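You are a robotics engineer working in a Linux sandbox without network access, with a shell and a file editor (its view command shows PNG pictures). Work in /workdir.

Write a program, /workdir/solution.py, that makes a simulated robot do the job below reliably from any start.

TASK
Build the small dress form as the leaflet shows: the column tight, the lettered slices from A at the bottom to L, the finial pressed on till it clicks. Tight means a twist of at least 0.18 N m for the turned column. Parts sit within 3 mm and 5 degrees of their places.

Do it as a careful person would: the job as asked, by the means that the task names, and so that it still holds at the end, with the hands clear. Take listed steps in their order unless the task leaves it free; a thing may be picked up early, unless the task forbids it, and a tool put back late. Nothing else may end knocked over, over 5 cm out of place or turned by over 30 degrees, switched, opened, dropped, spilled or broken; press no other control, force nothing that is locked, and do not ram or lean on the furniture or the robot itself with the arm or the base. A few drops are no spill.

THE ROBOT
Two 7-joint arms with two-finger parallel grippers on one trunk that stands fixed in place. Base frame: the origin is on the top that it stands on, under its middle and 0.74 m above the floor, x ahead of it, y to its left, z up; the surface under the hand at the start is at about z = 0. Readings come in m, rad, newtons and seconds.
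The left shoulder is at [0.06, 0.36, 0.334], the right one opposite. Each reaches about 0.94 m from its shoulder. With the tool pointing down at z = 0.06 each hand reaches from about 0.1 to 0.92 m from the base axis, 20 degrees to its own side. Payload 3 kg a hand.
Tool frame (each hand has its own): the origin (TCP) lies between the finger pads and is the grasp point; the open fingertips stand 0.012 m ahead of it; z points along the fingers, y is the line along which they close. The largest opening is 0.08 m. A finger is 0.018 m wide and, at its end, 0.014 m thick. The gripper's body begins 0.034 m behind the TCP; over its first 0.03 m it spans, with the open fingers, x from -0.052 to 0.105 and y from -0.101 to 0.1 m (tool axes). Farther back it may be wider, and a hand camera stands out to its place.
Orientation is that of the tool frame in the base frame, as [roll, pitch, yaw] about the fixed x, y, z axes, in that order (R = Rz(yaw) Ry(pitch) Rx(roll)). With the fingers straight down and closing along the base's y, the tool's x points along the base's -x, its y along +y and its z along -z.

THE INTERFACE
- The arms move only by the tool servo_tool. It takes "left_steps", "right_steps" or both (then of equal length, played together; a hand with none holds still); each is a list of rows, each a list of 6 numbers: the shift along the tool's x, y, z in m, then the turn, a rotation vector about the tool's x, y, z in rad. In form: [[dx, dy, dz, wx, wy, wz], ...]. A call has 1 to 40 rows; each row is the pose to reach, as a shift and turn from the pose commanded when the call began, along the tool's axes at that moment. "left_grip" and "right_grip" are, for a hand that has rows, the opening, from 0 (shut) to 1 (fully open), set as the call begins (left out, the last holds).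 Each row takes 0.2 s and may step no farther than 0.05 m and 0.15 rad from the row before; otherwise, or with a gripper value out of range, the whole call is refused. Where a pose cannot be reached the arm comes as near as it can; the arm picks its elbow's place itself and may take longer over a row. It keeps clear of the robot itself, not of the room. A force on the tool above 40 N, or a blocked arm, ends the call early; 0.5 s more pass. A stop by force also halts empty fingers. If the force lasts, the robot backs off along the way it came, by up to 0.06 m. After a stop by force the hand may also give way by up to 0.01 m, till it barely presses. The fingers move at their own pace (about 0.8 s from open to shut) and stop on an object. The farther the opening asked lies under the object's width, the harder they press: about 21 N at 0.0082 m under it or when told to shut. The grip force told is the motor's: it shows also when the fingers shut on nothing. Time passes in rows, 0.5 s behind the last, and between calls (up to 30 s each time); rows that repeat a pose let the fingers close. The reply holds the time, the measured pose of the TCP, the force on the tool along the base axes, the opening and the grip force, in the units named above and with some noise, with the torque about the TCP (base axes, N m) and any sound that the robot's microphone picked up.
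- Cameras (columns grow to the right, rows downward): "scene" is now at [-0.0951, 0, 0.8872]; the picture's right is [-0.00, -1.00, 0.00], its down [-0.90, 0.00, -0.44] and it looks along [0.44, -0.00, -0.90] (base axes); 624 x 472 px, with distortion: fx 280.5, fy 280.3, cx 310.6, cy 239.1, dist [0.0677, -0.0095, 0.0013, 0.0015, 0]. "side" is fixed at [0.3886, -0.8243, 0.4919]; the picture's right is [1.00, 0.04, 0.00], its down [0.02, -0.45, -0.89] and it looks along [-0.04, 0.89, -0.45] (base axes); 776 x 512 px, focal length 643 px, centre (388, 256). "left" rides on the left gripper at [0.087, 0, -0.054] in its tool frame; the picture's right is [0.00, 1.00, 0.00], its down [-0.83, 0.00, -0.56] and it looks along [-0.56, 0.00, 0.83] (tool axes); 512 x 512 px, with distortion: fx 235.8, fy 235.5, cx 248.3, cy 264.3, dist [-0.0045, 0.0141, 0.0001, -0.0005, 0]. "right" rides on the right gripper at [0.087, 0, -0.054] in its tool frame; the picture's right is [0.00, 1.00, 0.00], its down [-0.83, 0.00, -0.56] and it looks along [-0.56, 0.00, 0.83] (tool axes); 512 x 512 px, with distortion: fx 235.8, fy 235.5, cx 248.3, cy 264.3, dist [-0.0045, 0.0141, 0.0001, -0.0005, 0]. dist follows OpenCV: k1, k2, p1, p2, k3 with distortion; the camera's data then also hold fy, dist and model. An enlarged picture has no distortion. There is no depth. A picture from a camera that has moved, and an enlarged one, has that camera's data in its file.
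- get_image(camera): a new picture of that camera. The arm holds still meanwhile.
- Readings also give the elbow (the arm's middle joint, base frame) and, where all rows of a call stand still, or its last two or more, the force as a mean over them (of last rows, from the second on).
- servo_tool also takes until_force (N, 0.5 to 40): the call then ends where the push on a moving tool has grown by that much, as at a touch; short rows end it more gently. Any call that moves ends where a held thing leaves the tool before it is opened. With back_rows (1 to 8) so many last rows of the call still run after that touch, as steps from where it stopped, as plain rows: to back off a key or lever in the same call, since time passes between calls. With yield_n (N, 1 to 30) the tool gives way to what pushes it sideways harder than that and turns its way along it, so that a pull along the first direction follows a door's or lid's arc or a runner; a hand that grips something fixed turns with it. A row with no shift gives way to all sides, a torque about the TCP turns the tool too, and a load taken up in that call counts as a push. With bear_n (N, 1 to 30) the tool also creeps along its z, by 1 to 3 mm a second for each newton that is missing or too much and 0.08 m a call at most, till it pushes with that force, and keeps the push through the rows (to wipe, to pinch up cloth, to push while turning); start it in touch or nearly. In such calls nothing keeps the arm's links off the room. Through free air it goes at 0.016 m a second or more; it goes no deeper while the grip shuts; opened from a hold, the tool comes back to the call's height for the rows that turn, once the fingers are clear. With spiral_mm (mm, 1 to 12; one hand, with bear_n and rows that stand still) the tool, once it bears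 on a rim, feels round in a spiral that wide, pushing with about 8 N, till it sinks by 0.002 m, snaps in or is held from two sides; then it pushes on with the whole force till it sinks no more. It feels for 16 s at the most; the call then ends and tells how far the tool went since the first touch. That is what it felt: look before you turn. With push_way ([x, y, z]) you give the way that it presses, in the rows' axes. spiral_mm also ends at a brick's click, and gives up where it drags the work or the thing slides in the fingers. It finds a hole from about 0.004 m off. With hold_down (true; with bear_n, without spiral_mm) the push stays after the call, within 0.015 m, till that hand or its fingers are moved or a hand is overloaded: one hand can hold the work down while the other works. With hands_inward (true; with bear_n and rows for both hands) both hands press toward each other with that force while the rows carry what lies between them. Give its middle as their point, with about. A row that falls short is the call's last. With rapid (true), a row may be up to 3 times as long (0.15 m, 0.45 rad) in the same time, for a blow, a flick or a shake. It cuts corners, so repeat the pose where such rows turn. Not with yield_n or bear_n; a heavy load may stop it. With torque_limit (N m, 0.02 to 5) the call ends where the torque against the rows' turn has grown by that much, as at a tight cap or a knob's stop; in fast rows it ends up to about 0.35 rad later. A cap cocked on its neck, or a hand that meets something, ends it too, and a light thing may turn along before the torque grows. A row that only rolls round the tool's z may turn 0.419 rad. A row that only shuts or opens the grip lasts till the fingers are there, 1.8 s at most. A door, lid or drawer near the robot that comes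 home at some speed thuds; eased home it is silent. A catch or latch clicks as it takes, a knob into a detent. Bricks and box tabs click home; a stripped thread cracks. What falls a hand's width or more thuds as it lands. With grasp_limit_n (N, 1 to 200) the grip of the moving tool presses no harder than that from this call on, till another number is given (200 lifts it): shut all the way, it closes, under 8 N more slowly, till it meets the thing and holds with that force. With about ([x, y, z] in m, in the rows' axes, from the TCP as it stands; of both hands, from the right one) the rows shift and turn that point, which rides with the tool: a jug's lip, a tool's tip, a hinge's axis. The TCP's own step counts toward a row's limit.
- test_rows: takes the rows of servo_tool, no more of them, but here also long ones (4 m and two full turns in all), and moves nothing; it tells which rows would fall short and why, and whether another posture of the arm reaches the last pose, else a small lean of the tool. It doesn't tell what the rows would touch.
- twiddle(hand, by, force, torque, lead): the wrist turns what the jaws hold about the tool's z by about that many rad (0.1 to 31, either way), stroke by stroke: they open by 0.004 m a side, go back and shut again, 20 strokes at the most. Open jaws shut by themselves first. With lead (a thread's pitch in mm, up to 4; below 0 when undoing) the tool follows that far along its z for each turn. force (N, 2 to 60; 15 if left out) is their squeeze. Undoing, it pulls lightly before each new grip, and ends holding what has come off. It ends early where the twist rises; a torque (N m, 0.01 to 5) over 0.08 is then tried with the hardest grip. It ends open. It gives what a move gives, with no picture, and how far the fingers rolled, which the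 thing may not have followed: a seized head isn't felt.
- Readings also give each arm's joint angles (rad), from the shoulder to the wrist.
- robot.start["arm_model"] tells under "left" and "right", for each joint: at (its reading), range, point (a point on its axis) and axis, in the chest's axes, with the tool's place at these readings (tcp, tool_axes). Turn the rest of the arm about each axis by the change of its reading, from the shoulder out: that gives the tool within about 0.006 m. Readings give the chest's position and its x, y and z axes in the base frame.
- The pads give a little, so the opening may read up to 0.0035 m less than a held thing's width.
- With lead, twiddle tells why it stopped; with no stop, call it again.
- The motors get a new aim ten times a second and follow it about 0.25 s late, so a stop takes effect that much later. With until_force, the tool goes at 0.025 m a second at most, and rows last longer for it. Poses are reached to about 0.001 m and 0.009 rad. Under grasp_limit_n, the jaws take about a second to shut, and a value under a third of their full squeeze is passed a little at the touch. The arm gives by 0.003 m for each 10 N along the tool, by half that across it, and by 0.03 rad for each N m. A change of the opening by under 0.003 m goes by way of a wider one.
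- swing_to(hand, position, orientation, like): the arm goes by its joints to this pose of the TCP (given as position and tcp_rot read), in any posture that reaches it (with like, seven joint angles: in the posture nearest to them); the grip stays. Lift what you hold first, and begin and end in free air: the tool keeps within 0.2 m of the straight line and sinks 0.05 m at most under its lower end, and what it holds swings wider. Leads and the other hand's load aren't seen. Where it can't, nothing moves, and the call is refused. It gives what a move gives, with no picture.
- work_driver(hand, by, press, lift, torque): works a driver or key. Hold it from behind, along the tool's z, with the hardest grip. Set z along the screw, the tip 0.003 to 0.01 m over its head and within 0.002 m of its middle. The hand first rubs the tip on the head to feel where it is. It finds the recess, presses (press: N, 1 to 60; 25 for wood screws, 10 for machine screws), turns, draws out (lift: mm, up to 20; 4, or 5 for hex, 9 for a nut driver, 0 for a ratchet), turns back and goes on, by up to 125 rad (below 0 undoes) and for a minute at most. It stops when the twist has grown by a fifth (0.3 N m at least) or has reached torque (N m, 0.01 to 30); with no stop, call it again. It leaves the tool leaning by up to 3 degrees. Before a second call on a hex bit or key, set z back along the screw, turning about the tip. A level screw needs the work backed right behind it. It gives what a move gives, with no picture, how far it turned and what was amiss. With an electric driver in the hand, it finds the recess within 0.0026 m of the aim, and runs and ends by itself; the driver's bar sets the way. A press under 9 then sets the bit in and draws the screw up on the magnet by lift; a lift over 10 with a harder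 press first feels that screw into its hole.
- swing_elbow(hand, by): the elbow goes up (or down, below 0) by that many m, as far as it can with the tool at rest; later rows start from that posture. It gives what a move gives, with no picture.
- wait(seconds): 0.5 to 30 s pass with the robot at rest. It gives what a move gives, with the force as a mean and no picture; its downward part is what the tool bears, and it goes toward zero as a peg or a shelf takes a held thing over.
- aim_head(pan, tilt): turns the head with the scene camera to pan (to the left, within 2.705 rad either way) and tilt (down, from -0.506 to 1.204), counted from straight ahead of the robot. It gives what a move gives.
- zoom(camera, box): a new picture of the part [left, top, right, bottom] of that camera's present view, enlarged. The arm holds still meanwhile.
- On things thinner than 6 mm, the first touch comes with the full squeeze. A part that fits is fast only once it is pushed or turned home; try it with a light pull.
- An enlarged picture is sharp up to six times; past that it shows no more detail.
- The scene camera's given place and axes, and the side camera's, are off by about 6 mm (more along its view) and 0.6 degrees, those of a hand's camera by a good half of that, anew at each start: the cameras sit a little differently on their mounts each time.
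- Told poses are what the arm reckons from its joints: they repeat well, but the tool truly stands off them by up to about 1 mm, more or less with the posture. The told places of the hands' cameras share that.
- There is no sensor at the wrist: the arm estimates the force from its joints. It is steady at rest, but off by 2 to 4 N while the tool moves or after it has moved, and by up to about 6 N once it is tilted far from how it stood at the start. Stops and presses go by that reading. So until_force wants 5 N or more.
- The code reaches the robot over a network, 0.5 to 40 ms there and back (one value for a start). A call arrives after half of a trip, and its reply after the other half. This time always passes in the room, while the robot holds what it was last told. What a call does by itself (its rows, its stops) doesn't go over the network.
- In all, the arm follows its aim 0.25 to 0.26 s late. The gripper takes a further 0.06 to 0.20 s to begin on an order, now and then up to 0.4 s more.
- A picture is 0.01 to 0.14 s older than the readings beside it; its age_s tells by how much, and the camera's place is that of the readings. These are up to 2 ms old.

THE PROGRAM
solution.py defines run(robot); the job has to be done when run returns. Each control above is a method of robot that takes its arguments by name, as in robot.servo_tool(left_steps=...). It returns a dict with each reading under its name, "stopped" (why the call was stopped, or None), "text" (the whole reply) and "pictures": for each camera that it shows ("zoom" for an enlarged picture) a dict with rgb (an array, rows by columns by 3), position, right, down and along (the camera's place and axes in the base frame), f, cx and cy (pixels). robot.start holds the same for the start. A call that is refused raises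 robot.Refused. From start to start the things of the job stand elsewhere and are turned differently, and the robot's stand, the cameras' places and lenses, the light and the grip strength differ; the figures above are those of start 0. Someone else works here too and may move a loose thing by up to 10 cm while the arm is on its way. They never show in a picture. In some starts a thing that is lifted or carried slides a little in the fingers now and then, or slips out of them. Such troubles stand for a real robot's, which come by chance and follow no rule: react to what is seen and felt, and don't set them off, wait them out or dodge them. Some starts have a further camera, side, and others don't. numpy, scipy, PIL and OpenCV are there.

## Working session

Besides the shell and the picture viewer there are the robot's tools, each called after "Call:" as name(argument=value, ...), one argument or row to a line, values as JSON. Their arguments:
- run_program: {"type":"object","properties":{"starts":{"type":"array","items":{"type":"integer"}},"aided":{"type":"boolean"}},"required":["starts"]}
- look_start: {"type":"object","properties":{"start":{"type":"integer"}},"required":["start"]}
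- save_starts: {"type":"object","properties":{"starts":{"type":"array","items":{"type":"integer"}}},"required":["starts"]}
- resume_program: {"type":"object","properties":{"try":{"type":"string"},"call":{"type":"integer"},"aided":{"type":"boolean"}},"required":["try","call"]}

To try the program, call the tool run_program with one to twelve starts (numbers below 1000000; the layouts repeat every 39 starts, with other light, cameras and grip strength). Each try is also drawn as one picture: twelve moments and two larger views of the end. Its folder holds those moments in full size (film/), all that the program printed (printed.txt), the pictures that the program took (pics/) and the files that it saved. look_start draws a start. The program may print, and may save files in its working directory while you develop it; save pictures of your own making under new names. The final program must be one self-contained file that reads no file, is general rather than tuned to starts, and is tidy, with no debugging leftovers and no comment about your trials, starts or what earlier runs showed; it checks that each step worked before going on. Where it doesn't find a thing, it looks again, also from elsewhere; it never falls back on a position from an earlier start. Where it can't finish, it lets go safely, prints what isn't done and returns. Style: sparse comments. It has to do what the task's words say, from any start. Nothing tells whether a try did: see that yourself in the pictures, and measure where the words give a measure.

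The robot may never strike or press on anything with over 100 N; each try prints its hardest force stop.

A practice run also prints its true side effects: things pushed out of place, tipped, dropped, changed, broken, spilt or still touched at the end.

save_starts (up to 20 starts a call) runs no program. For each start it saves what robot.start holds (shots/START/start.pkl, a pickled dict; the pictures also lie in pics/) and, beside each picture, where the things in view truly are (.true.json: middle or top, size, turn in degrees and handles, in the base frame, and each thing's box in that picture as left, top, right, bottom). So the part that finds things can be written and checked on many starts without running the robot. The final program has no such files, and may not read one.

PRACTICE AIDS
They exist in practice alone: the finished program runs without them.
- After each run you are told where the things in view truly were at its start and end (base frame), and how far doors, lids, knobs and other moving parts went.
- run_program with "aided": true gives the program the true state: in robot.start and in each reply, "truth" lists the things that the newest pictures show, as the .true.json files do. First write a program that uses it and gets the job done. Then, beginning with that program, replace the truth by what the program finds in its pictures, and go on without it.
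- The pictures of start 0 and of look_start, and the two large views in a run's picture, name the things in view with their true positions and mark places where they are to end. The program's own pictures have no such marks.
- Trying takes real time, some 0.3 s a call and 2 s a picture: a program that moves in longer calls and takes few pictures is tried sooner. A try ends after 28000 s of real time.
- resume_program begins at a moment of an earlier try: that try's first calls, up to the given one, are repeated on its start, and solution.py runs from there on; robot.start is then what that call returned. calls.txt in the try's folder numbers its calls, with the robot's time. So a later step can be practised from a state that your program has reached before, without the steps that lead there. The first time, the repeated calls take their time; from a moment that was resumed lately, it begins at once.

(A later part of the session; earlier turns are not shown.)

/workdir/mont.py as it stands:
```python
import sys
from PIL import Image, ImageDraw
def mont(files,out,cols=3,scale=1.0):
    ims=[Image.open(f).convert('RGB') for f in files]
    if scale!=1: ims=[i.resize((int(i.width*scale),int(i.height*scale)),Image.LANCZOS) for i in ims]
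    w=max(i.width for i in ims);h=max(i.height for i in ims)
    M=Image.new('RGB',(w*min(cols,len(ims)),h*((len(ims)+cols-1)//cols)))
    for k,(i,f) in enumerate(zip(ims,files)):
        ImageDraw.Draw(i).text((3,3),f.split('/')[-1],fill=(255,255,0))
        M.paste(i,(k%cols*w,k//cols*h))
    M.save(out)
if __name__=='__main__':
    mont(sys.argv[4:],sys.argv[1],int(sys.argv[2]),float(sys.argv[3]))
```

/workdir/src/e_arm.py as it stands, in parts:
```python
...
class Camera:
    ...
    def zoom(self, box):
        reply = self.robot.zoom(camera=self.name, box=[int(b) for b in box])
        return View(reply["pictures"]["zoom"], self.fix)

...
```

View /workdir/runs/042_start377777/film.png

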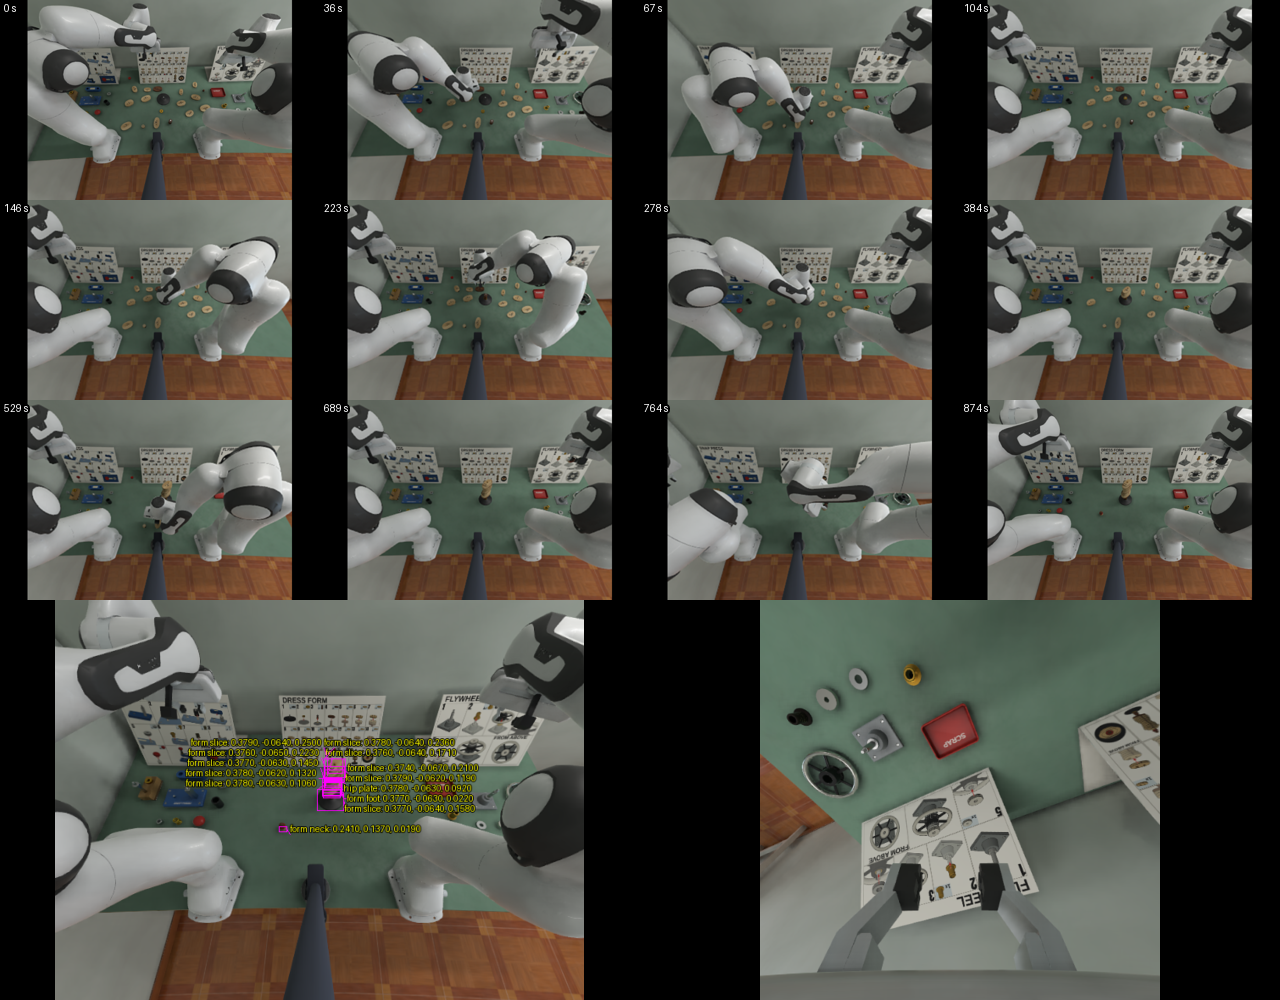

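```bash
cd /workdir; wc -l runs/042_start377777/calls.txt; awk '{print}' runs/042_start377777/calls.txt | cut -c1-170 | sed -n '1,5p'; cat src/j_track.py
```

```text
725 runs/042_start377777/calls.txt
1 1.1 s servo_tool
2 2.1 s servo_tool
3 2.1 s zoom
4 3.4 s aim_head
5 6.3 s swing_to
# ---------------------------------------------------------------- keeping track

ON_TOWER = (0.005, 0.005, 0.002, 0.006, 0.006, 0.1)
IN_HAND = (0.002, 0.0006, 0.001, 0.01, 0.015, 0.05)
SLIPPED = (0.004, 0.0006, 0.003, 0.01, 0.08, 0.05)
ANYHOW = (0.02, 0.02, 0.008, 0.2, 0.2, 0.3)


def attitudes(name):
    """Turns in which a fallen part may come to rest: flat, leaning on something, toppled, on edge."""
    if SHAPES[name].round:
        kinds = (([(0, 0)], [0]), ([(0, 0.3)], AROUND[::3]), ([(0, np.pi / 2)], AROUND))
    else:
        kinds = [(tilts, AROUND) for tilts in ([(0, 0)], [(0.3, 0), (-0.3, 0), (0, 0.25), (0, -0.25)],
                                               [(2.9, 0), (-2.9, 0)], [(np.pi / 2, 0), (-np.pi / 2, 0)])]
    return [[spin(yaw) @ pose(turn=(x, y, 0)) for x, y in tilts for yaw in yaws] for tilts, yaws in kinds]


class Tracker(Planner):
    """Measures the parts closely, and finds again what has moved or fallen."""

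    def __init__(self, robot):
        super().__init__(robot)
        self.tower_in_doubt = False

    def screen(self, arm, names):
        """Tells which points the hand and the named parts of the tower hide."""
        parts = [(SHAPES[n], inv(self.built[n])) for n in names]
        return lambda points, eye: np.any([arm.hides(points, eye)]
                                          + [s.hides(apply(T, points), apply(T, eye)) for s, T in parts], 0)

    def measure(self, arm, name, guesses, slack, span=0.008, hidden=None, frame=None):
        """A part's pose in a close picture, and how well the picture agrees with it."""
        view = arm.look(np.concatenate([frame_of(name, T, span + 0.004) for T in guesses]))
        found = search(view, SHAPES[name], guesses, span, slack, frame, hidden or arm.hides)
        log("   measure", keep(view, name, found[0], f"{found[1]:.2f}", hidden or arm.hides), name, round(found[1], 2), show(found[0]), "moved", six(inv(guesses[0]) @ found[0]), truth_of(name, found[0]))  # DEV
        return found

    def note(self, name, T):
        """Records where a loose part lies; a toppled round one is turned so that its x axis points down."""
        T = shift(z=max(-SHAPES[name].footing(T)[2] - 0.5 * MM, 0)) @ T
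        if tilt_of(T) < 0.05:
            T = level(T)
        elif SHAPES[name].round and toppled(T):
            T = T @ spin(np.arctan2(-T[2, 1], -T[2, 0]))
        self.loose[name] = T
        self.missing.pop(name, None)

    def take_stock(self, view):
        """Parts in whose place the view shows the bare table count as missing."""
        table = is_table(hues(view, {})).astype(np.float32)
        for name, T in list(self.loose.items()):
            uv = view.project(apply(T, SHAPES[name].body.rings().mean(0) * (0.55, 0.55, 1)))
            if view.shows(uv).all() and sample(table, uv[None]).mean() > 0.25:
                self.lose(name, T[:3, 3])

    def look_around(self, place):
        """Looks at a place from low down on several sides, to learn how high the things around it are."""
        for heading in AROUND[::2]:
            poses = [tool_pose(place + apply(spin(heading), (-back, 0, z)), heading, lean)
                     for lean, z, back in grid((-0.55, -0.25), (0.14, 0.2), (0.2, 0.26, 0.14))]
            costs = [self.efforts(arm, poses, OPEN, self.relief()) + 0.1 * np.arange(len(poses)) + 2 * norm(arm.shoulder - place)
                     for arm in self.ready_arms]
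            if np.isfinite(np.min(costs)):
                which, k = np.unravel_index(np.argmin(costs), np.shape(costs))
                arm = self.ready_arms[which]
                with contextlib.suppress(NoWay):
                    self.travel(arm, poses[k])
                    arm.set_opening(OPEN)
                    self.sights.append((arm.look(), {}))
        self.ground = Relief.from_views(self.sights, self.arms)
        dump("around", dict(views=[(v.rgb, v.f, v.centre, v.T) for v, _ in self.sights], loose=self.loose, heights=self.ground.heights))  # DEV

    def in_sight(self, arm, name):
        ray = np.linspace(apply(arm.now, CAMERA_PLACE), apply(self.loose[name], (0, 0, SHAPES[name].seat / 2)), 30)
        return np.all(self.surroundings(name).at(ray) < ray[:, 2])

    def locate(self, arm, name):
        before = self.loose[name]
        T, agreement = self.measure(arm, name, [before], ON_TABLE if lies_flat(before) else ANYHOW, 0.012)
        if agreement < SURE and not lies_flat(before):
            T, agreement = max((T, agreement), self.make_out(arm, name, SHAPES[name].footing(before)), key=lambda found: found[1])
        if agreement < LIKELY:
            raise Lost(name, before[:3, 3])
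        self.note(name, T)
        distance, angle = apart(before, self.loose[name])
        if distance > 0.012 or angle > 0.25 or abs(tilt_of(before) - tilt_of(self.loose[name])) > 0.08:
            raise Trouble(f"{name} lies otherwise than thought")
        return self.loose[name]

    def gauge_hold(self, arm):
        """Measures how the part sits in the fingers."""
        name, hidden = arm.hold.name, functools.partial(arm.hides, with_load=False)
        slid = [pose((0, 0, z), (0, turn, 0)) for z, turn in grid((0, 0.004, -0.004, 0.009), (0, 0.15, -0.15, 0.3, -0.3))]
        found = self.measure(arm, name, [arm.now @ arm.hold.part], IN_HAND, 0.006, hidden, arm.now)
        if found[1] < SURE or apart(found[0], arm.now @ arm.hold.part)[0] > 1.5 * MM:
            other = self.measure(arm, name, [arm.now @ change @ arm.hold.part for change in slid], SLIPPED, 0.01, hidden, arm.now)
            found = other if other[1] > found[1] + 0.03 else found
        if found[1] < LIKELY:
            raise Unseen(f"{name} cannot be made out in the fingers")
        arm.hold = arm.hold._replace(part=inv(arm.now) @ found[0])

    def gauge_tower(self, arm, name, proud=0.0):
        """Measures where the tower stands by one of its parts; gives how far that part is above its seat."""
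        above = [n for n in self.built if self.built[n][2, 3] > self.built[name][2, 3] + MM]
        T, agreement = self.measure(arm, name, [self.built[name] @ shift(z=proud)], ON_TOWER, hidden=self.screen(arm, above))
        if agreement < LIKELY:
            self.tower_in_doubt = True
            raise Unseen(f"{name} is not seen where it was put")
        self.move_tower(name, T)
        return T[2, 3] - self.built[name][2, 3]

    def move_tower(self, name, T):
        change = level(T) @ inv(self.built[name])
        change[2, 3] = 0
        foot = self.built["foot"]
        self.built = {n: change @ part for n, part in self.built.items()}
        # A small change higher up is the play of the joints.
        if "hip" in self.built and norm((T - foot)[:2, 3]) < 0.005:
            self.built["foot"] = foot

    def find_tower(self):
        """Finds the top of the tower again; parts that are no longer on it count as missing."""
        steps = (0, -0.04, 0.04, -0.08, 0.08)
        for name in reversed(list(self.built)):
            T, shape = self.built[name], SHAPES[name]
            guesses = [shift(x, y) @ T @ spin(yaw) for x, y, yaw in grid(steps, steps, (0,) if shape.round else AROUND)]
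            for side in (0.08, -0.08, 0.2):
                arm = self.overlook(T[0, 3] + 0.04, T[1, 3] + side)
                rough, _ = self.measure(arm, name, guesses, ROUGH, 0.022)
                found, agreement = self.measure(arm, name, [rough], ROUGH)
                if agreement > (LIKELY if name == "foot" else (SURE + LIKELY) / 2):
                    self.move_tower(name, found)
                    self.tower_in_doubt = False
                    self.checked.clear()
                    return
            if name == "foot":
                raise Trouble("the foot is not found")
            self.lose(name, self.built.pop(name)[:3, 3])

    def find(self, name):
        """Looks for a missing part, from ever farther around where it was last."""
        near, shape = self.missing[name], SHAPES[name]
        top = max(self.built, key=lambda n: self.built[n][2, 3])
        best = (None, LIKELY)
        for count, (x, side) in enumerate(((0.42, 0), (0.42, 0.2), (0.42, -0.2), (0.54, 0.1), (0.54, -0.1),
                                           (0.34, 0), (0.42, 0.5), (0.42, -0.5), (0.42, 0.9), (0.42, -0.9))):
            with contextlib.suppress(NoWay):
                arm = self.overlook(x, near[1] + side)
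                view = arm.look()
                self.take_stock(view)
                known = {n: T for n, T in {**self.loose, **self.built}.items() if n != "foot"}
                places = [np.r_[middle, 0] for colour, _, middle, _ in patches(view, known, self.built["foot"])
                          if alike(colour, shape.colour) and self.ground.at(middle) < (0.015 if count < 3 else 0.1)]
                places = sorted(places, key=lambda place: norm(place - near))[:3]
                if norm((near - self.built[top][:3, 3])[:2]) < 0.1:
                    places.append(apply(self.built[top], (0, 0, (SHAPES[top].seat + SHAPES[top].height) / 2)))
                for place in places:
                    found = self.make_out(arm, name, place)
                    if found[1] > best[1] and all(apart(found[0], T)[0] > 0.007 for T in known.values()):
                        best = found
                    if best[1] > SURE:
                        break
            if best[1] > SURE or best[0] is not None and count >= 2:
                self.note(name, best[0])
                if lies_flat(best[0]) and self.ground.at(best[0][:3, 3]) > 0:
                    # It has been taken for one of the other things on the table.
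                    self.sights = [(sight, {**parts, name: best[0]}) for sight, parts in self.sights]
                    self.ground = Relief.from_views(self.sights, self.arms)
                return self.checked.discard(name)
        raise Trouble(f"{name} is not found")

    def make_out(self, arm, name, place):
        """Fits a part near a place, in the plainest attitude that will do."""
        hidden = self.screen(arm, [n for n in self.built if n != "foot"])
        best = (None, 0.0)
        for count, turns in enumerate(attitudes(name)):
            guesses = [SHAPES[name].resting(place, turn) for turn in turns]
            found = self.measure(arm, name, guesses, ANYHOW if count else ROUGH, 0.024, hidden)
            floating = SHAPES[name].footing(found[0])[2] > place[2] + 0.04
            if not count or found[1] > best[1] + 0.04 * count and not floating:
                best = found
            if best[1] > SURE + 0.1 and not (count and SHAPES[name].round):
                break
        # A part that seems sunk into the table or the foot is nearer to the camera.
        T, agreement = best
        floor = np.interp(norm((T - self.built["foot"])[:2, 3]), *SHAPES["foot"].body.profile[::-1].T)
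        sunk = max(floor - T[2, 3], -SHAPES[name].footing(T)[2], 0)
        return pose(sunk * unit(apply(arm.now, CAMERA_PLACE) - T[:3, 3])) @ T, agreement
```

```bash
cd /workdir; awk '$2>640' runs/042_start377777/calls.txt | awk '{printf "%s:%s:%s  ", $1,$2,$4} NR%8==0{print ""}'; echo; ls runs/042_start377777/pics | grep png | tail -50 | tr '\n' ' '
```

```text
544:641.2:servo_tool  545:642.1:servo_tool  546:642.2:zoom  547:645.4:servo_tool  548:646.1:servo_tool  549:649.0:swing_to  550:651.0:swing_to  551:652.0:servo_tool  
552:652.0:zoom  553:652.8:servo_tool  554:654.3:servo_tool  555:654.3:zoom  556:655.5:servo_tool  557:656.6:servo_tool  558:657.6:servo_tool  559:659.8:swing_to  
560:660.7:servo_tool  561:660.7:zoom  562:660.8:zoom  563:661.9:servo_tool  564:663.4:servo_tool  565:664.2:servo_tool  566:664.9:servo_tool  567:665.7:servo_tool  
568:666.6:swing_to  569:666.7:zoom  570:667.5:servo_tool  571:670.2:swing_to  572:672.8:swing_to  573:672.8:zoom  574:673.0:zoom  575:675.6:swing_to  
576:678.0:swing_to  577:678.0:zoom  578:678.3:zoom  579:680.6:swing_to  580:682.9:swing_to  581:682.9:zoom  582:683.1:zoom  583:685.1:swing_to  
584:685.1:zoom  585:685.4:zoom  586:688.8:swing_to  587:691.2:swing_to  588:691.2:zoom  589:691.5:zoom  590:693.9:swing_to  591:696.1:swing_to  
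592:696.2:zoom  593:696.5:zoom  594:698.5:swing_to  595:698.5:zoom  596:701.6:zoom  597:704.2:swing_to  598:704.9:servo_tool  599:704.9:zoom  
600:705.7:servo_tool  601:707.2:servo_tool  602:709.4:servo_tool  603:712.2:swing_to  604:714.0:swing_to  605:714.0:zoom  606:714.7:servo_tool  607:716.3:servo_tool  
608:718.4:servo_tool  609:720.7:swing_to  610:720.7:zoom  611:721.5:servo_tool  612:723.0:servo_tool  613:725.1:servo_tool  614:727.5:swing_to  615:727.5:zoom  
616:728.3:servo_tool  617:729.8:servo_tool  618:732.0:servo_tool  619:734.2:swing_to  620:734.2:zoom  621:735.0:servo_tool  622:736.5:servo_tool  623:738.6:servo_tool  
624:741.0:swing_to  625:741.0:zoom  626:741.7:servo_tool  627:743.2:servo_tool  628:745.4:servo_tool  629:748.0:swing_to  630:748.9:servo_tool  631:748.9:zoom  
632:749.7:servo_tool  633:751.2:servo_tool  634:753.4:servo_tool  635:755.4:swing_to  636:756.5:servo_tool  637:756.5:zoom  638:757.3:servo_tool  639:758.7:servo_tool  
640:761.0:servo_tool  641:763.8:swing_to  642:766.1:swing_to  643:766.1:zoom  644:766.9:servo_tool  645:768.4:servo_tool  646:770.8:servo_tool  647:772.7:swing_to  
648:773.6:servo_tool  649:773.6:zoom  650:774.4:servo_tool  651:775.9:servo_tool  652:778.7:servo_tool  653:780.6:swing_to  654:780.7:zoom  655:781.5:servo_tool  
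656:782.9:servo_tool  657:785.1:servo_tool  658:787.1:swing_to  659:788.5:swing_to  660:788.6:zoom  661:789.4:servo_tool  662:790.9:servo_tool  663:793.3:servo_tool  
664:795.3:swing_to  665:795.3:zoom  666:796.0:servo_tool  667:797.5:servo_tool  668:799.7:servo_tool  669:801.7:swing_to  670:801.7:zoom  671:802.5:servo_tool  
672:804.0:servo_tool  673:806.4:servo_tool  674:808.3:swing_to  675:809.2:servo_tool  676:809.2:zoom  677:810.0:servo_tool  678:811.5:servo_tool  679:814.2:servo_tool  
680:816.7:swing_to  681:817.6:servo_tool  682:817.7:zoom  683:818.4:servo_tool  684:819.9:servo_tool  685:822.1:servo_tool  686:824.4:swing_to  687:825.1:servo_tool  
688:825.1:zoom  689:825.9:servo_tool  690:827.4:servo_tool  691:829.6:servo_tool  692:831.8:swing_to  693:832.5:servo_tool  694:832.5:zoom  695:833.3:servo_tool  
696:834.8:servo_tool  697:837.0:servo_tool  698:839.2:swing_to  699:840.1:servo_tool  700:840.1:zoom  701:840.9:servo_tool  702:842.4:servo_tool  703:844.6:servo_tool  
704:845.8:servo_tool  705:848.5:swing_to  706:849.4:servo_tool  707:849.4:zoom  708:850.2:servo_tool  709:851.6:servo_tool  710:854.0:servo_tool  711:856.0:swing_to  
712:856.1:zoom  713:856.8:servo_tool  714:858.3:servo_tool  715:859.1:swing_to  716:861.8:swing_to  717:863.2:swing_to  718:863.2:zoom  719:864.0:servo_tool  
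720:865.5:servo_tool  721:866.5:servo_tool  722:867.6:servo_tool  723:868.6:servo_tool  724:870.8:servo_tool  725:874.1:swing_to  
561_zoom.png 562_zoom.png 569_zoom.png 574_zoom.png 577_zoom.png 585_zoom.png 586_zoom.png 587_zoom.png 593_zoom.png 599_zoom.png 603_zoom.png 609_zoom.png 610_zoom.png 617_zoom.png 621_zoom.png 622_zoom.png 625_zoom.png 626_zoom.png 629_zoom.png 630_zoom.png 632_zoom.png 633_zoom.png 637_zoom.png 638_zoom.png 641_zoom.png 642_zoom.png 644_zoom.png 645_zoom.png 648_zoom.png 654_zoom.png 659_zoom.png 665_zoom.png 670_zoom.png 675_zoom.png 681_zoom.png 687_zoom.png 694_zoom.png 700_zoom.png 705_zoom.png 711_zoom.png 716_zoom.png 721_zoom.png 728_zoom.png 734_zoom.png 740_zoom.png 746_zoom.png 752_zoom.png 760_zoom.png 765_zoom.png 771_zoom.png 
```

```bash
cd /workdir; ls runs/042_start377777/pics/*.png | tail -64 | head -42 > /tmp/l.txt; cat /tmp/l.txt | xargs -n1 basename | tr '\n' ' '; python3 mont.py /tmp/a.png 7 0.35 $(cat /tmp/l.txt); awk '$2>560 && $2<642' runs/042_start377777/calls.txt | awk '{printf "%s:%s:%s  ", $1,$2,$4} NR%8==0{print ""}'
```

```text
507_zoom.png 508_zoom.png 513_zoom.png 516_zoom.png 522_zoom.png 523_zoom.png 528_zoom.png 532_zoom.png 535_zoom.png 541_zoom.png 542_zoom.png 548_zoom.png 553_zoom.png 556_zoom.png 561_zoom.png 562_zoom.png 569_zoom.png 574_zoom.png 577_zoom.png 585_zoom.png 586_zoom.png 587_zoom.png 593_zoom.png 599_zoom.png 603_zoom.png 609_zoom.png 610_zoom.png 617_zoom.png 621_zoom.png 622_zoom.png 625_zoom.png 626_zoom.png 629_zoom.png 630_zoom.png 632_zoom.png 633_zoom.png 637_zoom.png 638_zoom.png 641_zoom.png 642_zoom.png 644_zoom.png 645_zoom.png 476:562.4:swing_to  477:562.4:zoom  478:562.5:zoom  479:563.9:servo_tool  480:565.9:servo_tool  481:566.8:servo_tool  482:567.9:servo_tool  483:567.9:zoom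  
484:569.4:servo_tool  485:572.3:swing_to  486:574.4:swing_to  487:574.5:zoom  488:575.3:servo_tool  489:577.1:servo_tool  490:577.1:zoom  491:578.8:servo_tool  
492:579.9:servo_tool  493:580.8:servo_tool  494:582.7:swing_to  495:584.7:swing_to  496:584.7:zoom  497:584.8:zoom  498:586.0:servo_tool  499:587.5:servo_tool  
500:588.9:servo_tool  501:589.8:servo_tool  502:589.8:zoom  503:591.2:servo_tool  504:593.6:swing_to  505:594.8:servo_tool  506:601.1:swing_to  507:601.1:zoom  
508:601.9:servo_tool  509:604.0:servo_tool  510:604.0:zoom  511:605.0:servo_tool  512:606.1:servo_tool  513:608.2:swing_to  514:609.3:servo_tool  515:609.4:zoom  
516:609.5:zoom  517:610.5:servo_tool  518:611.2:servo_tool  519:611.9:servo_tool  520:613.8:servo_tool  521:615.4:servo_tool  522:616.5:servo_tool  523:616.5:zoom  
524:617.7:servo_tool  525:620.3:swing_to  526:621.6:servo_tool  527:621.6:zoom  528:622.4:servo_tool  529:623.6:servo_tool  530:623.7:zoom  531:624.8:servo_tool  
532:626.0:servo_tool  533:626.8:servo_tool  534:631.3:swing_to  535:632.7:servo_tool  536:634.6:swing_to  537:635.4:servo_tool  538:635.4:zoom  539:635.5:zoom  
540:635.5:zoom  541:636.6:servo_tool  542:637.4:servo_tool  543:639.9:servo_tool  544:641.2:servo_tool  
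```

View /tmp/a.png

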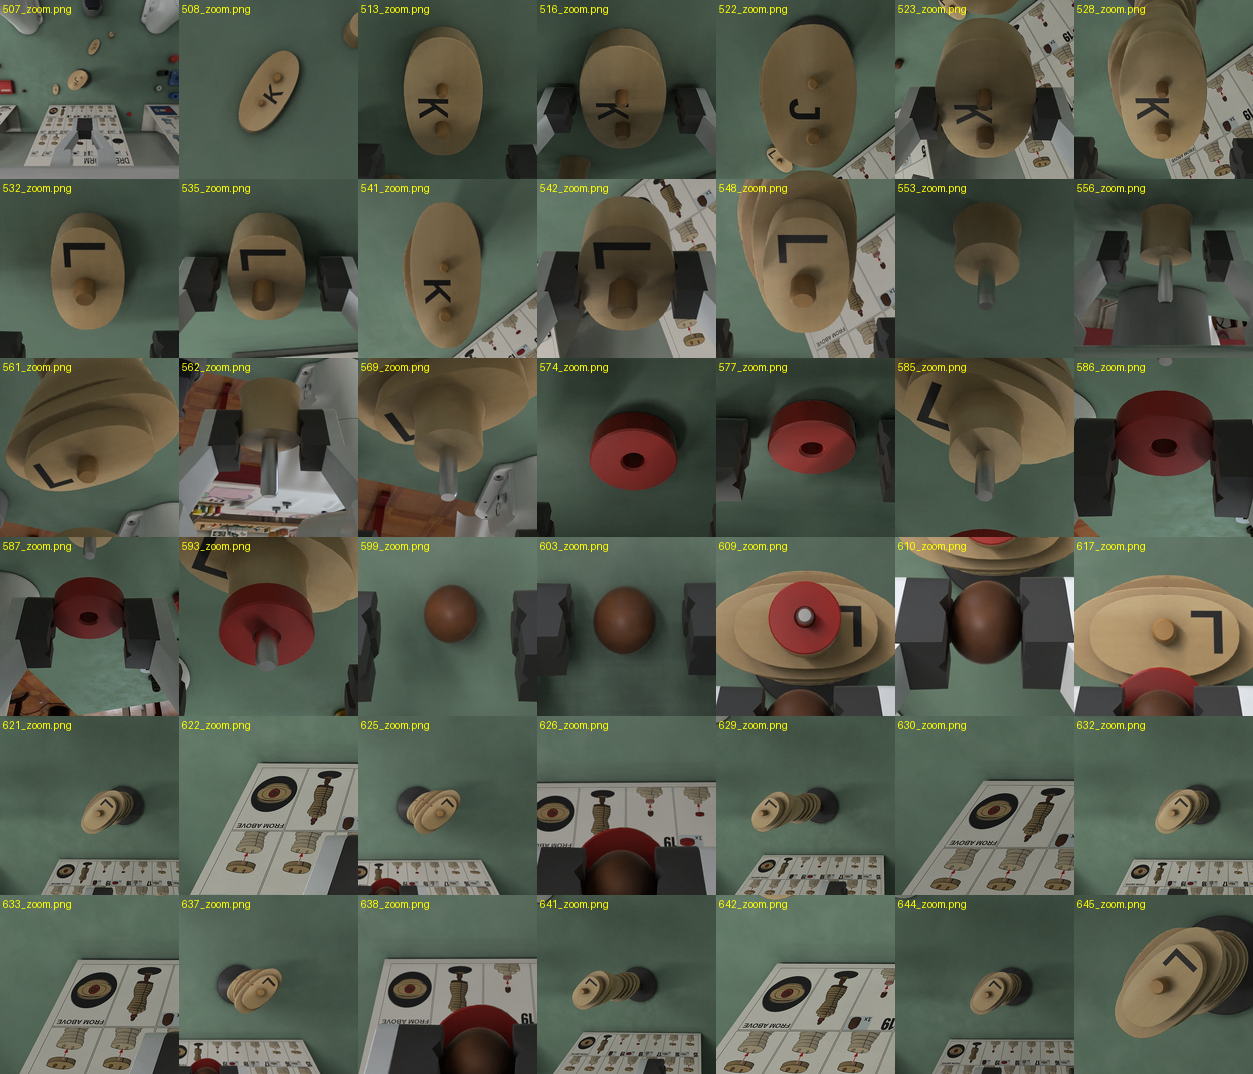

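```bash
cd /workdir; cat > solution.py <<'E'
def run(robot):
    print(robot.start["text"])
    for cam in ("right",):
        robot.get_image(camera=cam)
    try:
        r = robot.get_image(camera="side")
    except Exception as e:
        print(e)
    robot.zoom(camera="scene", box=[270,130,390,250])
E
cat src/e_arm.py; cat src/c_parts.py
```

```text
# ---------------------------------------------------------------- the arms

DOWN = pose(turn=np.diag([-1.0, 1.0, -1.0]))
CAMERA_PLACE = np.array([0.0866, 0.0, -0.054])
OPEN = 0.08
TIP = 0.012
UPPER_ARM, FOREARM, KINK, WRIST_OFFSET, TOOL_LENGTH = 0.316, 0.384, 0.0825, 0.088, 0.207


def tool_pose(place, yaw, lean=0.0):
    """Fingers down with the camera behind them; a positive lean lifts the camera's side."""
    return pose(place) @ spin(yaw) @ pose(turn=(0, lean, 0)) @ DOWN


def hand_boxes(opening):
    """Lower and upper corners, in the tool frame, of the blocks that make up the hand."""
    boxes = [((-0.024, -0.102, -0.07), (0.024, 0.102, -0.034)), ((-0.032, -0.102, -0.13), (0.032, 0.102, -0.07)),
             ((-0.054, -0.018, -0.082), (-0.024, 0.018, -0.04)), ((0.032, -0.008, -0.1), (0.078, 0.008, -0.06)),
             ((0.078, -0.015, -0.06), (0.1, 0.015, -0.045)), ((0.078, -0.015, -0.082), (0.112, 0.015, -0.056))]
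    half = opening / 2
    for sign in (-1, 1):
        for width, inner, outer, back, front in ((0.009, 0, 0.0145, -0.01, TIP), (0.0105, 0.004, 0.027, -0.034, -0.01)):
            low, high = sorted((sign * (half + inner), sign * (half + outer)))
            boxes.append(((-width, low, back), (width, high, front)))
    return np.array(boxes)


@functools.lru_cache(None)
def hand_points(opening):
    spacings = [0.014] * 6 + [0.008] * 4
    return np.concatenate([grid(*(np.linspace(a, b, 2 + int((b - a) / gap)) for a, b in zip(low[:2], high[:2])), (low[2], high[2]))
                           for (low, high), gap in zip(hand_boxes(opening), spacings)])


class Camera:
    """Takes enlarged pictures; fix is how the camera truly sits against its told pose."""

    def __init__(self, robot, name):
        self.robot, self.name, self.fix = robot, name, np.eye(4)
        picture = robot.start["pictures"].get(name) or robot.get_image(camera=name)["pictures"][name]
        self.plain = View(picture, self.fix)
        self.bend = picture.get("dist", [0])[0]

    def zoom(self, box):
        reply = self.robot.zoom(camera=self.name, box=[int(b) for b in box])
        return View(reply["pictures"]["zoom"], self.fix)

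    def wide(self):
        return self.zoom([0, 0, *self.plain.size])

    def close(self, told, points):
        """A picture that frames these points."""
        local = apply(inv(told @ self.fix), points)
        flat = local[:, :2] / np.maximum(local[:, 2:], 0.01)
        uv = flat * (1 + self.bend * norm(flat)[:, None] ** 2) * self.plain.f + self.plain.centre
        size = np.round(self.plain.size * np.clip(max(np.ptp(uv, axis=0) / self.plain.size), 0.19, 1))
        corner = np.round(np.clip((uv.min(0) + uv.max(0) - size) / 2, 0, self.plain.size - size))
        return self.zoom([*corner, *(corner + size)])


def turns(axis, angles):
    vectors = np.multiply.outer(angles, np.eye(3)[axis])
    return Rotation.from_rotvec(vectors.reshape(-1, 3)).as_matrix().reshape(vectors.shape + (3,))


def least_step(slopes, error):
    step = (slopes @ np.linalg.solve(slopes.transpose(0, 2, 1) @ slopes + 2e-5 * np.eye(6), error[..., None]))[..., 0]
    return step / np.maximum(1, norm(step) / 0.35)[:, None]


class Limb:
    """The geometry of one arm. Postures are arrays of seven joint angles, one row for each."""
    AXES = (2, 1, 2, 1, 2, 1, 2)
    LINKS = np.array([(0, 0, 0), (0, 0, UPPER_ARM), (KINK, 0, 0), (-KINK, 0, FOREARM), (0, 0, 0),
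                      (-WRIST_OFFSET, 0, 0), (0, 0, TOOL_LENGTH)])
    # Spheres that cover the right arm: link, middle from the link's end, radius, in mm.
    SPHERES = np.array([(0, 0, 0, -140, 65), (0, 0, 0, 0, 65), (0, 0, 75, 0, 60), (0, 0, -75, 0, 60), (1, 0, 0, -186, 65),
                        (1, 0, 0, -86, 65), (2, 0, 50, 0, 60), (2, 0, -50, 0, 60), (3, 0, 0, -300, 60), (3, 0, 0, -210, 60),
                        (4, 0, 65, -100, 45), (4, 0, 0, 0, 55), (4, 0, 75, 0, 55), (6, 0, 0, -250, 52), (6, 0, 0, -200, 50),
                        (6, 0, 0, -140, 48), (6, 0, 0, -72, 42), (6, 0, 68, -72, 42), (6, 0, -68, -72, 42),
                        (6, 94, 0, -64, 25), (6, 0, 0, -15, 35)])
    RADII, WRIST = SPHERES[:, 4] * MM, slice(9, 16)

    def __init__(self, shoulder, ranges):
        self.shoulder, self.ranges = np.array(shoulder), np.array(ranges)
        self.side = np.sign(shoulder[1])
        self.signs = np.where(np.equal(self.AXES, 2), -self.side, 1)
        self.middle_roll, self.tightest = self.ranges[6].mean(), self.ranges[3, 1] - 0.03
        self.parks = np.array([tool_pose(self.shoulder + apply(spin(self.side * bearing), (reach, 0, 0.07)), self.side * bearing)
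                               for bearing, reach in ((0.45, 0.4), (0.95, 0.33), (1.4, 0.3), (0, 0.4), (-0.45, 0.43), (-0.9, 0.43))])

    def bearing(self, points):
        return np.arctan2(points[..., 1] - self.shoulder[1], points[..., 0] - self.shoulder[0])

    def links(self, postures):
        """The pose of each link's end; the last is the tool's."""
        frames = np.tile(np.eye(4), (len(postures), 7, 1, 1))
        axes, place = np.eye(3), self.shoulder
        for k, angles in enumerate(np.transpose(postures * self.signs)):
            axes = axes @ turns(self.AXES[k], angles)
            place = place + axes @ self.LINKS[k]
            frames[:, k, :3, :3], frames[:, k, :3, 3] = axes, place
        return frames

    def upright(self, poses):
        """Postures with the elbow straight up that come near the poses."""
        flange = poses[:, :3, 3] - TOOL_LENGTH * poses[:, :3, 2]
        bearing = self.bearing(flange)
        local = turns(2, -bearing) @ poses[:, :3, :3]
        pitch = np.arctan2(local[:, 0, 2], local[:, 2, 2]) % (2 * np.pi)
        local = turns(1, -pitch) @ local
        roll = self.middle_roll + wrap(self.signs[6] * np.arctan2(local[:, 1, 0], local[:, 0, 0]) - self.middle_roll)
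        out = norm(flange[:, :2] - self.shoulder[:2]) + WRIST_OFFSET * np.cos(pitch)
        up = flange[:, 2] - self.shoulder[2] - WRIST_OFFSET * np.sin(pitch)
        a, b, c = np.hypot(UPPER_ARM, KINK), np.hypot(FOREARM, KINK), np.clip(np.hypot(out, up), 0.2, 0.7)
        upper = np.arctan2(out, up) - np.arccos((a * a + c * c - b * b) / (2 * a * c)) - np.arctan(KINK / UPPER_ARM)
        fore = np.arctan2(out, up) + np.arccos((b * b + c * c - a * a) / (2 * b * c)) + np.arctan(KINK / FOREARM)
        # Near the base the elbow bends no farther, so the wrist goes to one side.
        swivel = 0.6 * (fore - upper > self.tightest) * np.sign(roll - self.middle_roll)
        return np.stack([self.signs[0] * bearing, upper, 0 * c, fore - upper, swivel, pitch - fore, roll - swivel], 1)

    def postures(self, poses, like=None):
        """Postures for the poses, and their strain: zero if easy, one or more if out of reach."""
        poses = np.asarray(poses)
        postures = self.upright(poses) if like is None else np.tile(like, (len(poses), 1))
        for _ in range(20):
            postures[:, 3] = np.minimum(postures[:, 3], self.tightest)
            frames = self.links(postures)
            tool = frames[:, 6]
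            error = np.c_[poses[:, :3, 3] - tool[:, :3, 3],
                          0.2 * Rotation.from_matrix(poses[:, :3, :3] @ tool[:, :3, :3].transpose(0, 2, 1)).as_rotvec()]
            if norm(error).max() < 0.3 * MM:
                break
            axes = np.stack([frames[:, k, :3, axis] * self.signs[k] for k, axis in enumerate(self.AXES)], 1)
            pivots = frames[..., :3, 3][:, [0, 0, 1, 2, 3, 4, 5]]
            slopes = np.dstack([np.cross(axes, tool[:, None, :3, 3] - pivots), 0.2 * axes])
            slopes[(postures[:, 3] >= self.tightest) & (least_step(slopes, error)[:, 3] > 0), 3] = 0
            postures = postures + least_step(slopes, error)
        spare = np.minimum(postures - self.ranges[:, 0], self.ranges[:, 1] - postures) / (0.6, 0.4, 2, 0.05, 2.6, 0.4, 0.5)
        strain = np.max([1.25 * (1 - spare.min(1)), (1.05 - postures[:, 3]) / 0.35, abs(postures[:, 4]) / 1.8], 0)
        return postures, np.where(norm(error) < MM, strain, np.inf)

    def skew(self, poses):
        """How far the forearm rolls for a lean to the side; with the wrist straight, any such lean flips it."""
        across = turns(2, self.bearing(poses[:, :3, 3] - TOOL_LENGTH * poses[:, :3, 2]))[..., 1]
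        return np.arctan2(abs(np.sum(poses[:, :3, 2] * across, 1)), np.maximum(self.upright(poses)[:, 5], 0) + 0.03)

    def spheres(self, postures):
        frames = self.links(postures)[:, self.SPHERES[:, 0]]
        middles = self.SPHERES[:, 1:4] * (1, -self.side, 1) * MM
        return np.einsum("nkij,kj->nki", frames[..., :3, :3], middles) + frames[..., :3, 3]

    def gaps(self, postures, other, other_postures):
        """For each pair of postures, the gaps between this arm's spheres and the other arm's."""
        distance = norm(self.spheres(postures)[:, None, :, None] - other.spheres(other_postures)[:, None])
        return distance - self.RADII[:, None] - self.RADII

    def room(self, postures, other, other_postures):
        """The room that each posture leaves to the robot itself, with the other arm in the best of its postures."""
        return np.minimum(self.gaps(postures, other, other_postures).min((2, 3)).max(1), self.room_to_self(postures))

    def room_to_self(self, postures):
        spheres = self.spheres(postures)
        return np.min(norm(spheres[:, 10:, None] - spheres[:, None, :4]) - self.RADII[10:, None] - self.RADII[:4], (1, 2))


class Arm(Limb):
    """One arm with its gripper and camera."""

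    def __init__(self, robot, name, readings, sounds):
        model = robot.start["arm_model"][name]
        super().__init__(np.add(readings["chest position"], model["point"][0]), model["range"])
        self.robot, self.name, self.readings, self.sounds = robot, name, readings, sounds
        self.camera = Camera(robot, name)
        self.mount = inv(self.now) @ self.camera.plain.told
        self.aim = self.now
        # Farther to the side than this, the arm goes only where the table has been seen.
        self.flank = max(abs(self.shoulder[1]) + 0.38, self.side * self.now[1, 3] + 0.2)
        self.offsets = []
        self.calibrated = False
        self.hold = None

    @property
    def now(self):
        return pose(self.read("position"), Rotation.from_euler("xyz", self.read("tcp_rot")).as_matrix())

    @property
    def posture(self):
        return np.array(self.read("joint angles"))

    @property
    def gap(self):
        return self.read("finger_gap")

    def read(self, reading):
        return self.readings[f"{self.name}_{reading}"]

    def call(self, control, **arguments):
        try:
            reply = getattr(self.robot, control)(**arguments)
        except self.robot.Refused as refusal:
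            self.aim = self.now
            raise NoWay(str(refusal)) from None
        self.readings.update(reply)
        self.sounds.update(re.findall(r"\w+", " ".join(re.findall(r"heard:(.*)", reply["text"]))))
        drift = apart(self.aim, self.now)[1]
        self.aim = between(self.aim, self.now, 0.3) if drift < 0.025 else self.now
        log_reply(self, control, reply)  # DEV
        if self.hold and self.gap < self.hold.width - 0.005:
            name, self.hold = self.hold.name, None
            raise Lost(name, self.now[:3, 3])
        return reply

    def rows(self, poses):
        base = inv(pose(self.now[:3, 3], self.aim[:3, :3]))
        return {f"{self.name}_steps": [np.r_[(base @ T)[:3, 3], rotvec(base @ T)].tolist() for T in poses]}

    def follow(self, poses, opening=None, **options):
        """Plays the poses as rows; gives the last reply."""
        if opening is not None:
            options[f"{self.name}_grip"] = float(np.clip(opening / OPEN, 0, 1))
        for first in range(0, len(poses), 40):
            rows = self.rows(poses[first:first + 40])
            self.aim = poses[first:first + 40][-1]
            reply = self.call("servo_tool", **rows, **options)
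            if reply["stopped"] or apart(self.now, poses[first:first + 40][-1])[0] > 0.004:
                break
        return reply

    def expect(self, reply, goal):
        distance, angle = apart(self.now, goal)
        if reply["stopped"]:
            raise Trouble(f"the {self.name} hand was stopped on its way")
        if distance > 0.006 or angle > 0.04:
            raise NoWay(f"the {self.name} hand fell short")

    def swing(self, goal, posture):
        self.aim = goal
        self.expect(self.call("swing_to", hand=self.name, position=goal[:3, 3].tolist(), like=posture.tolist(),
                              orientation=Rotation.from_matrix(goal[:3, :3]).as_euler("xyz").tolist()), goal)

    def raise_elbow(self):
        if abs(self.posture[2]) > 0.8:
            self.call("swing_elbow", hand=self.name, by=0.3)

    def go(self, *corners, **options):
        starts = (pose(self.now[:3, 3], self.aim[:3, :3]),) + corners
        self.expect(self.follow([T for a, b in zip(starts, corners) for T in straight(a, b)], **options), corners[-1])

    def line(self, goal, step=0.04, **options):
        return self.follow(straight(pose(self.now[:3, 3], self.aim[:3, :3]), goal, step), **options)

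    def lift(self, by, step=0.02, **options):
        return self.line(pose(self.now[:3, 3] + (0, 0, by), self.aim[:3, :3]), step, **options)

    def roll(self, by, step, sink=0.0, **options):
        """Turns the tool about its own axis; gives how far it got."""
        start, before = pose(self.now[:3, 3], self.aim[:3, :3]), self.posture[6]
        shares = np.linspace(0, 1, 2 + int(abs(by) / step))[1:]
        self.follow([start @ shift(z=sink * share) @ spin(by * share) for share in shares], **options)
        roughly = self.signs[6] * (self.posture[6] - before)
        return roughly + wrap(yaw_of(inv(start) @ self.now) - roughly)

    def set_opening(self, opening):
        return self.lift(0, opening=opening)

    def settle(self, goal, point, within):
        """Brings a point that rides with the tool to where it is with the tool at goal."""
        for _ in range(5):
            error = apply(goal, point) - apply(self.now, point)
            if norm(error * (1, 1, 0.5)) < within:
                break
            self.line(pose(self.now[:3, 3] + error, self.aim[:3, :3]))
        return norm((apply(goal, point) - apply(self.now, point))[:2])

    def look(self, points=None):
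        view = self.camera.wide() if points is None else self.camera.close(self.now @ self.mount, points)
        self.offsets.append(view.told[:3, 3] - apply(self.now, CAMERA_PLACE))
        view.told = pose(-np.mean(self.offsets, 0)) @ view.told
        view.T = view.told @ self.camera.fix
        return view

    def hides(self, points, eye, with_load=True):
        """Which of the points the hand, and what it holds, hide from eye."""
        back = inv(self.now)
        start = apply(back, eye)
        rays = apply(back, points) - start + 1e-9
        boxes = hand_boxes(self.gap)[[0, 6, 7, 8, 9]] + np.array([[-0.8], [0.8]]) * MM
        times = (boxes - start)[:, :, None] / rays
        hidden = np.any(times.min(1).max(-1) < np.minimum(times.max(1).min(-1), 1), 0)
        if with_load and self.hold:
            back = inv(self.now @ self.hold.part)
            hidden |= SHAPES[self.hold.name].hides(apply(back, points), apply(back, eye))
        return hidden


def straight(start, goal, step=0.04):
    distance, angle = apart(start, goal)
    count = int(max(1, np.ceil(distance / step), np.ceil(angle / 0.12)))
    return [between(start, goal, k / count) for k in range(1, count + 1)]


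# Outlines of the printed letters on the slices' tops: x, y pairs in tenths of a mm.
LETTERS = {
    "A": [[-81, -134, -20, 33, 20, 34, 80, -134, 47, -134, 32, -91, -32, -92, -47, -134],
          [-25, -66, 25, -66, 0, 8]],
    "B": [[-68, -134, -68, 33, 25, 33, 55, 25, 69, 7, 71, -15, 62, -35, 41, -45, 64, -52, 78, -70, 80, -95, 72,
           -117, 51, -129, 28, -134],
          [-34, -109, 32, -108, 46, -96, 46, -77, 40, -65, 26, -58, -34, -58],
          [-35, -34, 25, -34, 37, -22, 36, -3, 29, 4, 15, 8, -34, 8]],
    "C": [[-24, -134, -54, -119, -71, -95, -78, -60, -75, -16, -59, 12, -33, 29, 8, 35, 42, 29, 66, 12, 79, -12,
           49, -19, 36, -1, 19, 8, -4, 9, -23, 3, -36, -10, -43, -30, -44, -56, -40, -81, -27, -102, -5, -111, 17,
           -111, 35, -103, 52, -80, 81, -91, 64, -116, 35, -133, 9, -137]],
    "D": [[-71, -134, -72, 33, 4, 32, 30, 26, 52, 12, 69, -9, 77, -42, 73, -77, 59, -105, 39, -123, 12, -133],
          [-39, -110, 6, -108, 24, -98, 38, -80, 44, -52, 41, -28, 32, -10, 15, 3, -7, 9, -39, 8]],
    "E": [[-67, -136, -68, 38, 69, 38, 70, 10, -33, 11, -32, -34, 61, -35, 61, -62, -33, -62, -32, -109, 74, -109,
           74, -137]],
    "F": [[-57, -140, -58, 33, 70, 33, 69, 7, -23, 7, -23, -50, 67, -50, 67, -76, -23, -76, -23, -141]],
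    "G": [[-34, -125, -59, -108, -74, -79, -76, -38, -68, -8, -50, 14, -25, 26, 13, 30, 44, 21, 63, 5, 71, -10, 44,
           -18, 32, -4, 15, 5, -4, 5, -20, 1, -34, -11, -44, -30, -45, -70, -35, -92, -15, -105, 23, -105, 47, -95,
           47, -69, 9, -69, 10, -46, 74, -47, 75, -55, 75, -106, 53, -120, 25, -129, -6, -130]],
    "H": [[-70, -136, -71, -125, -70, 31, -38, 31, -38, -35, -27, -37, 37, -37, 39, -22, 39, 31, 71, 31, 71, -136,
           44, -136, 38, -133, 39, -63, -38, -63, -38, -136]],
    "I": [[-18, -139, -19, 35, 17, 35, 17, -139]],
    "J": [[-34, -135, -53, -121, -64, -93, -31, -88, -20, -110, -1, -114, 14, -108, 20, -92, 20, 8, -14, 8, -15,
           34, 53, 34, 53, -92, 47, -115, 34, -130, 14, -138, -9, -140]],
    "K": [[-72, -134, -73, 32, -39, 33, -39, -44, 38, 33, 77, 33, 7, -37, 84, -134, 44, -134, -16, -56, -39, -73,
           -39, -134]],
    "L": [[-112, -88, -240, -87, -241, 86, -206, 86, -206, -61, -112, -61]],
}
# Half length, depth to the front and depth to the back of the oval plates, in mm.
OVALS = {"hip": (41, 24, 27), "A": (43, 26, 29), "B": (43.5, 26, 30.5), "C": (42, 25.5, 28.5), "D": (38.5, 24, 25),
         "E": (34, 22.5, 21), "F": (30, 21, 18.5), "G": (32, 23, 19.5), "H": (35, 27, 21.5), "I": (37.5, 33, 23),
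         "J": (39.5, 29, 24), "K": (44.5, 21.5, 22.5), "L": (31, 15.5, 18)}


def peg(radius, base, top, x=0.0, bevel=1.15):
    return Solid([(radius, base), (radius, top - 1.7 * bevel), (radius - bevel, top)], x=x)


def plate(name):
    top = 13.5 if name == "hip" else 12.5
    pegs = [peg(5, top, top + 9.1)] if name == "L" else [peg(4.47, top, top + 7.2, 15), peg(2.97, top, top + 7.2, -15)]
    return Shape("brown" if name == "hip" else "tan", [Solid([(1, 0), (1, top)], OVALS[name] + (2.36,))] + pegs,
                 [np.array(line) / 10 for line in LETTERS.get(name, ())], bevel=0.5)


SHAPES = {
    "foot": Shape("black", [Solid([(57.8, 0), (57.8, 7), (56.8, 8.6), (43.2, 12.9), (29.6, 17.3), (16, 21.6)]),
                            peg(4, 21.6, 43.7, bevel=1)]),
    "collar": Shape("brass", [Solid([(14.4, 0), (15, 0.6), (15, 9.4), (14.4, 10)])], [circle(4.8)]),
    "column": Shape("brown", [Solid([(13.2, 0), (13.6, 21.4), (9.4, 29.3), (8.4, 34.4), (13.6, 43.6), (13.6, 50)]),
                              peg(5, 50, 60)]),
    "neck": Shape("tan", [Solid([(14, 0), (12.5, 7), (12, 20)]), peg(3, 20, 38, bevel=0.8)]),
    "ring": Shape("red", [Solid([(12.9, 0), (13.5, 0.6), (13.5, 7.4), (12.9, 8)])], [circle(3.7)]),
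    "finial": Shape("brown", [Solid([(7.1, 0), (8.5, 1.9), (8.5, 13), (7, 18.1), (2, 22.1)])]),
    **{name: plate(name) for name in OVALS},
}
```

Call:
resume_program(
  try="042_start377777",
  call=564,
)

```text
start 377777: the program ran to its end; ended at 664 s after 3 calls; force stops 0; side effects: df finial is still touched; picture: runs/043_start377777/film.png
truly, at the start (base frame, m): form foot middle [0.377, -0.063, 0.022], turned -90.0 degrees; column collar middle [0.263, -0.04, 0.005], turned 162.0 degrees; hip plate middle [0.482, -0.015, 0.011], turned -88.0 degrees; form slice middle [0.384, 0.089, 0.01], turned 115.0 degrees; form slice middle [0.281, -0.403, 0.01], turned -74.0 degrees; form slice middle [0.147, 0.234, 0.01], turned 118.0 degrees; form slice middle [0.331, -0.211, 0.01], turned 107.0 degrees; form slice middle [0.484, 0.194, 0.01], turned 20.0 degrees; form slice middle [0.517, -0.359, 0.01], turned 170.0 degrees; form slice middle [0.476, 0.079, 0.01], turned -89.0 degrees; form slice middle [0.236, -0.269, 0.01], turned -61.0 degrees; form slice middle [0.346, 0.231, 0.01], turned 120.0 degrees; form slice middle [0.386, -0.345, 0.01], turned 73.0 degrees; form slice middle [0.165, 0.0, 0.01], turned 171.0 degrees; form slice middle [0.443, -0.224, 0.011], turned -10.0 degrees; form neck middle [0.139, 0.105, 0.019], turned 57.0 degrees
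truly, at the end (base frame, m): form foot middle [0.377, -0.063, 0.022], turned -88.0 degrees; column collar middle [0.377, -0.063, 0.027], turned 174.0 degrees; hip plate middle [0.378, -0.063, 0.092], turned -44.0 degrees; form slice middle [0.378, -0.063, 0.106], turned -45.0 degrees; form slice middle [0.379, -0.062, 0.119], turned -44.0 degrees; form slice middle [0.378, -0.062, 0.132], turned -45.0 degrees; form slice middle [0.377, -0.063, 0.145], turned -45.0 degrees; form slice middle [0.377, -0.065, 0.158], turned -45.0 degrees; form slice middle [0.376, -0.065, 0.171], turned -45.0 degrees; form slice middle [0.376, -0.065, 0.184], turned -45.0 degrees; form slice middle [0.376, -0.066, 0.197], turned -45.0 degrees; form slice middle [0.374, -0.068, 0.21], turned -45.0 degrees; form slice middle [0.376, -0.066, 0.223], turned -45.0 degrees; form slice middle [0.378, -0.064, 0.236], turned -45.0 degrees; form slice middle [0.378, -0.064, 0.25], turned -45.0 degrees; form neck middle [0.377, -0.065, 0.271], turned 40.0 degrees
time: 663.4
left_position: [0.4209, 0.5342, 0.4037]
left_tcp_rot: [-3.14, -0.003, -2.695]
left_contact_force: [1.7, 0.5, -0.9]
left_torque: [-0.01, 0.26, 0.0]
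left_finger_gap: 0.0411
left_grasp_force: 0.0
left_joint angles: [-0.435, -0.494, -0.014, 2.379, -0.005, 1.26, 0.002]
left_elbow: [-0.0112, 0.329, 0.6509]
right_position: [0.379, -0.0628, 0.2971]
right_tcp_rot: [-3.14, -0.847, -2.353]
right_contact_force: [3.7, -1.1, 0.3]
right_torque: [0.05, 0.16, -0.04]
right_finger_gap: 0.0159
right_grasp_force: 39.0
right_joint angles: [0.71, 0.251, 0.056, 1.84, -0.031, 1.895, -0.016]
right_elbow: [0.1771, -0.2532, 0.6199]
right joints allow a turn about the tool's z of: [2.094, -3.665]
chest position: [-0.0001, 0.0, 0.3339]
chest axes: [[1.0, 0.0, 0.0], [0.0, 1.0, 0.0], [0.0, 0.0, 1.0]]
head pan, tilt: [0.0, 1.1]
heard: snap
stopped in row 5 (right hand): the force on the tool changed by as much as was asked; the commanded pose now lies on the row's line, as far along as the tool got
```

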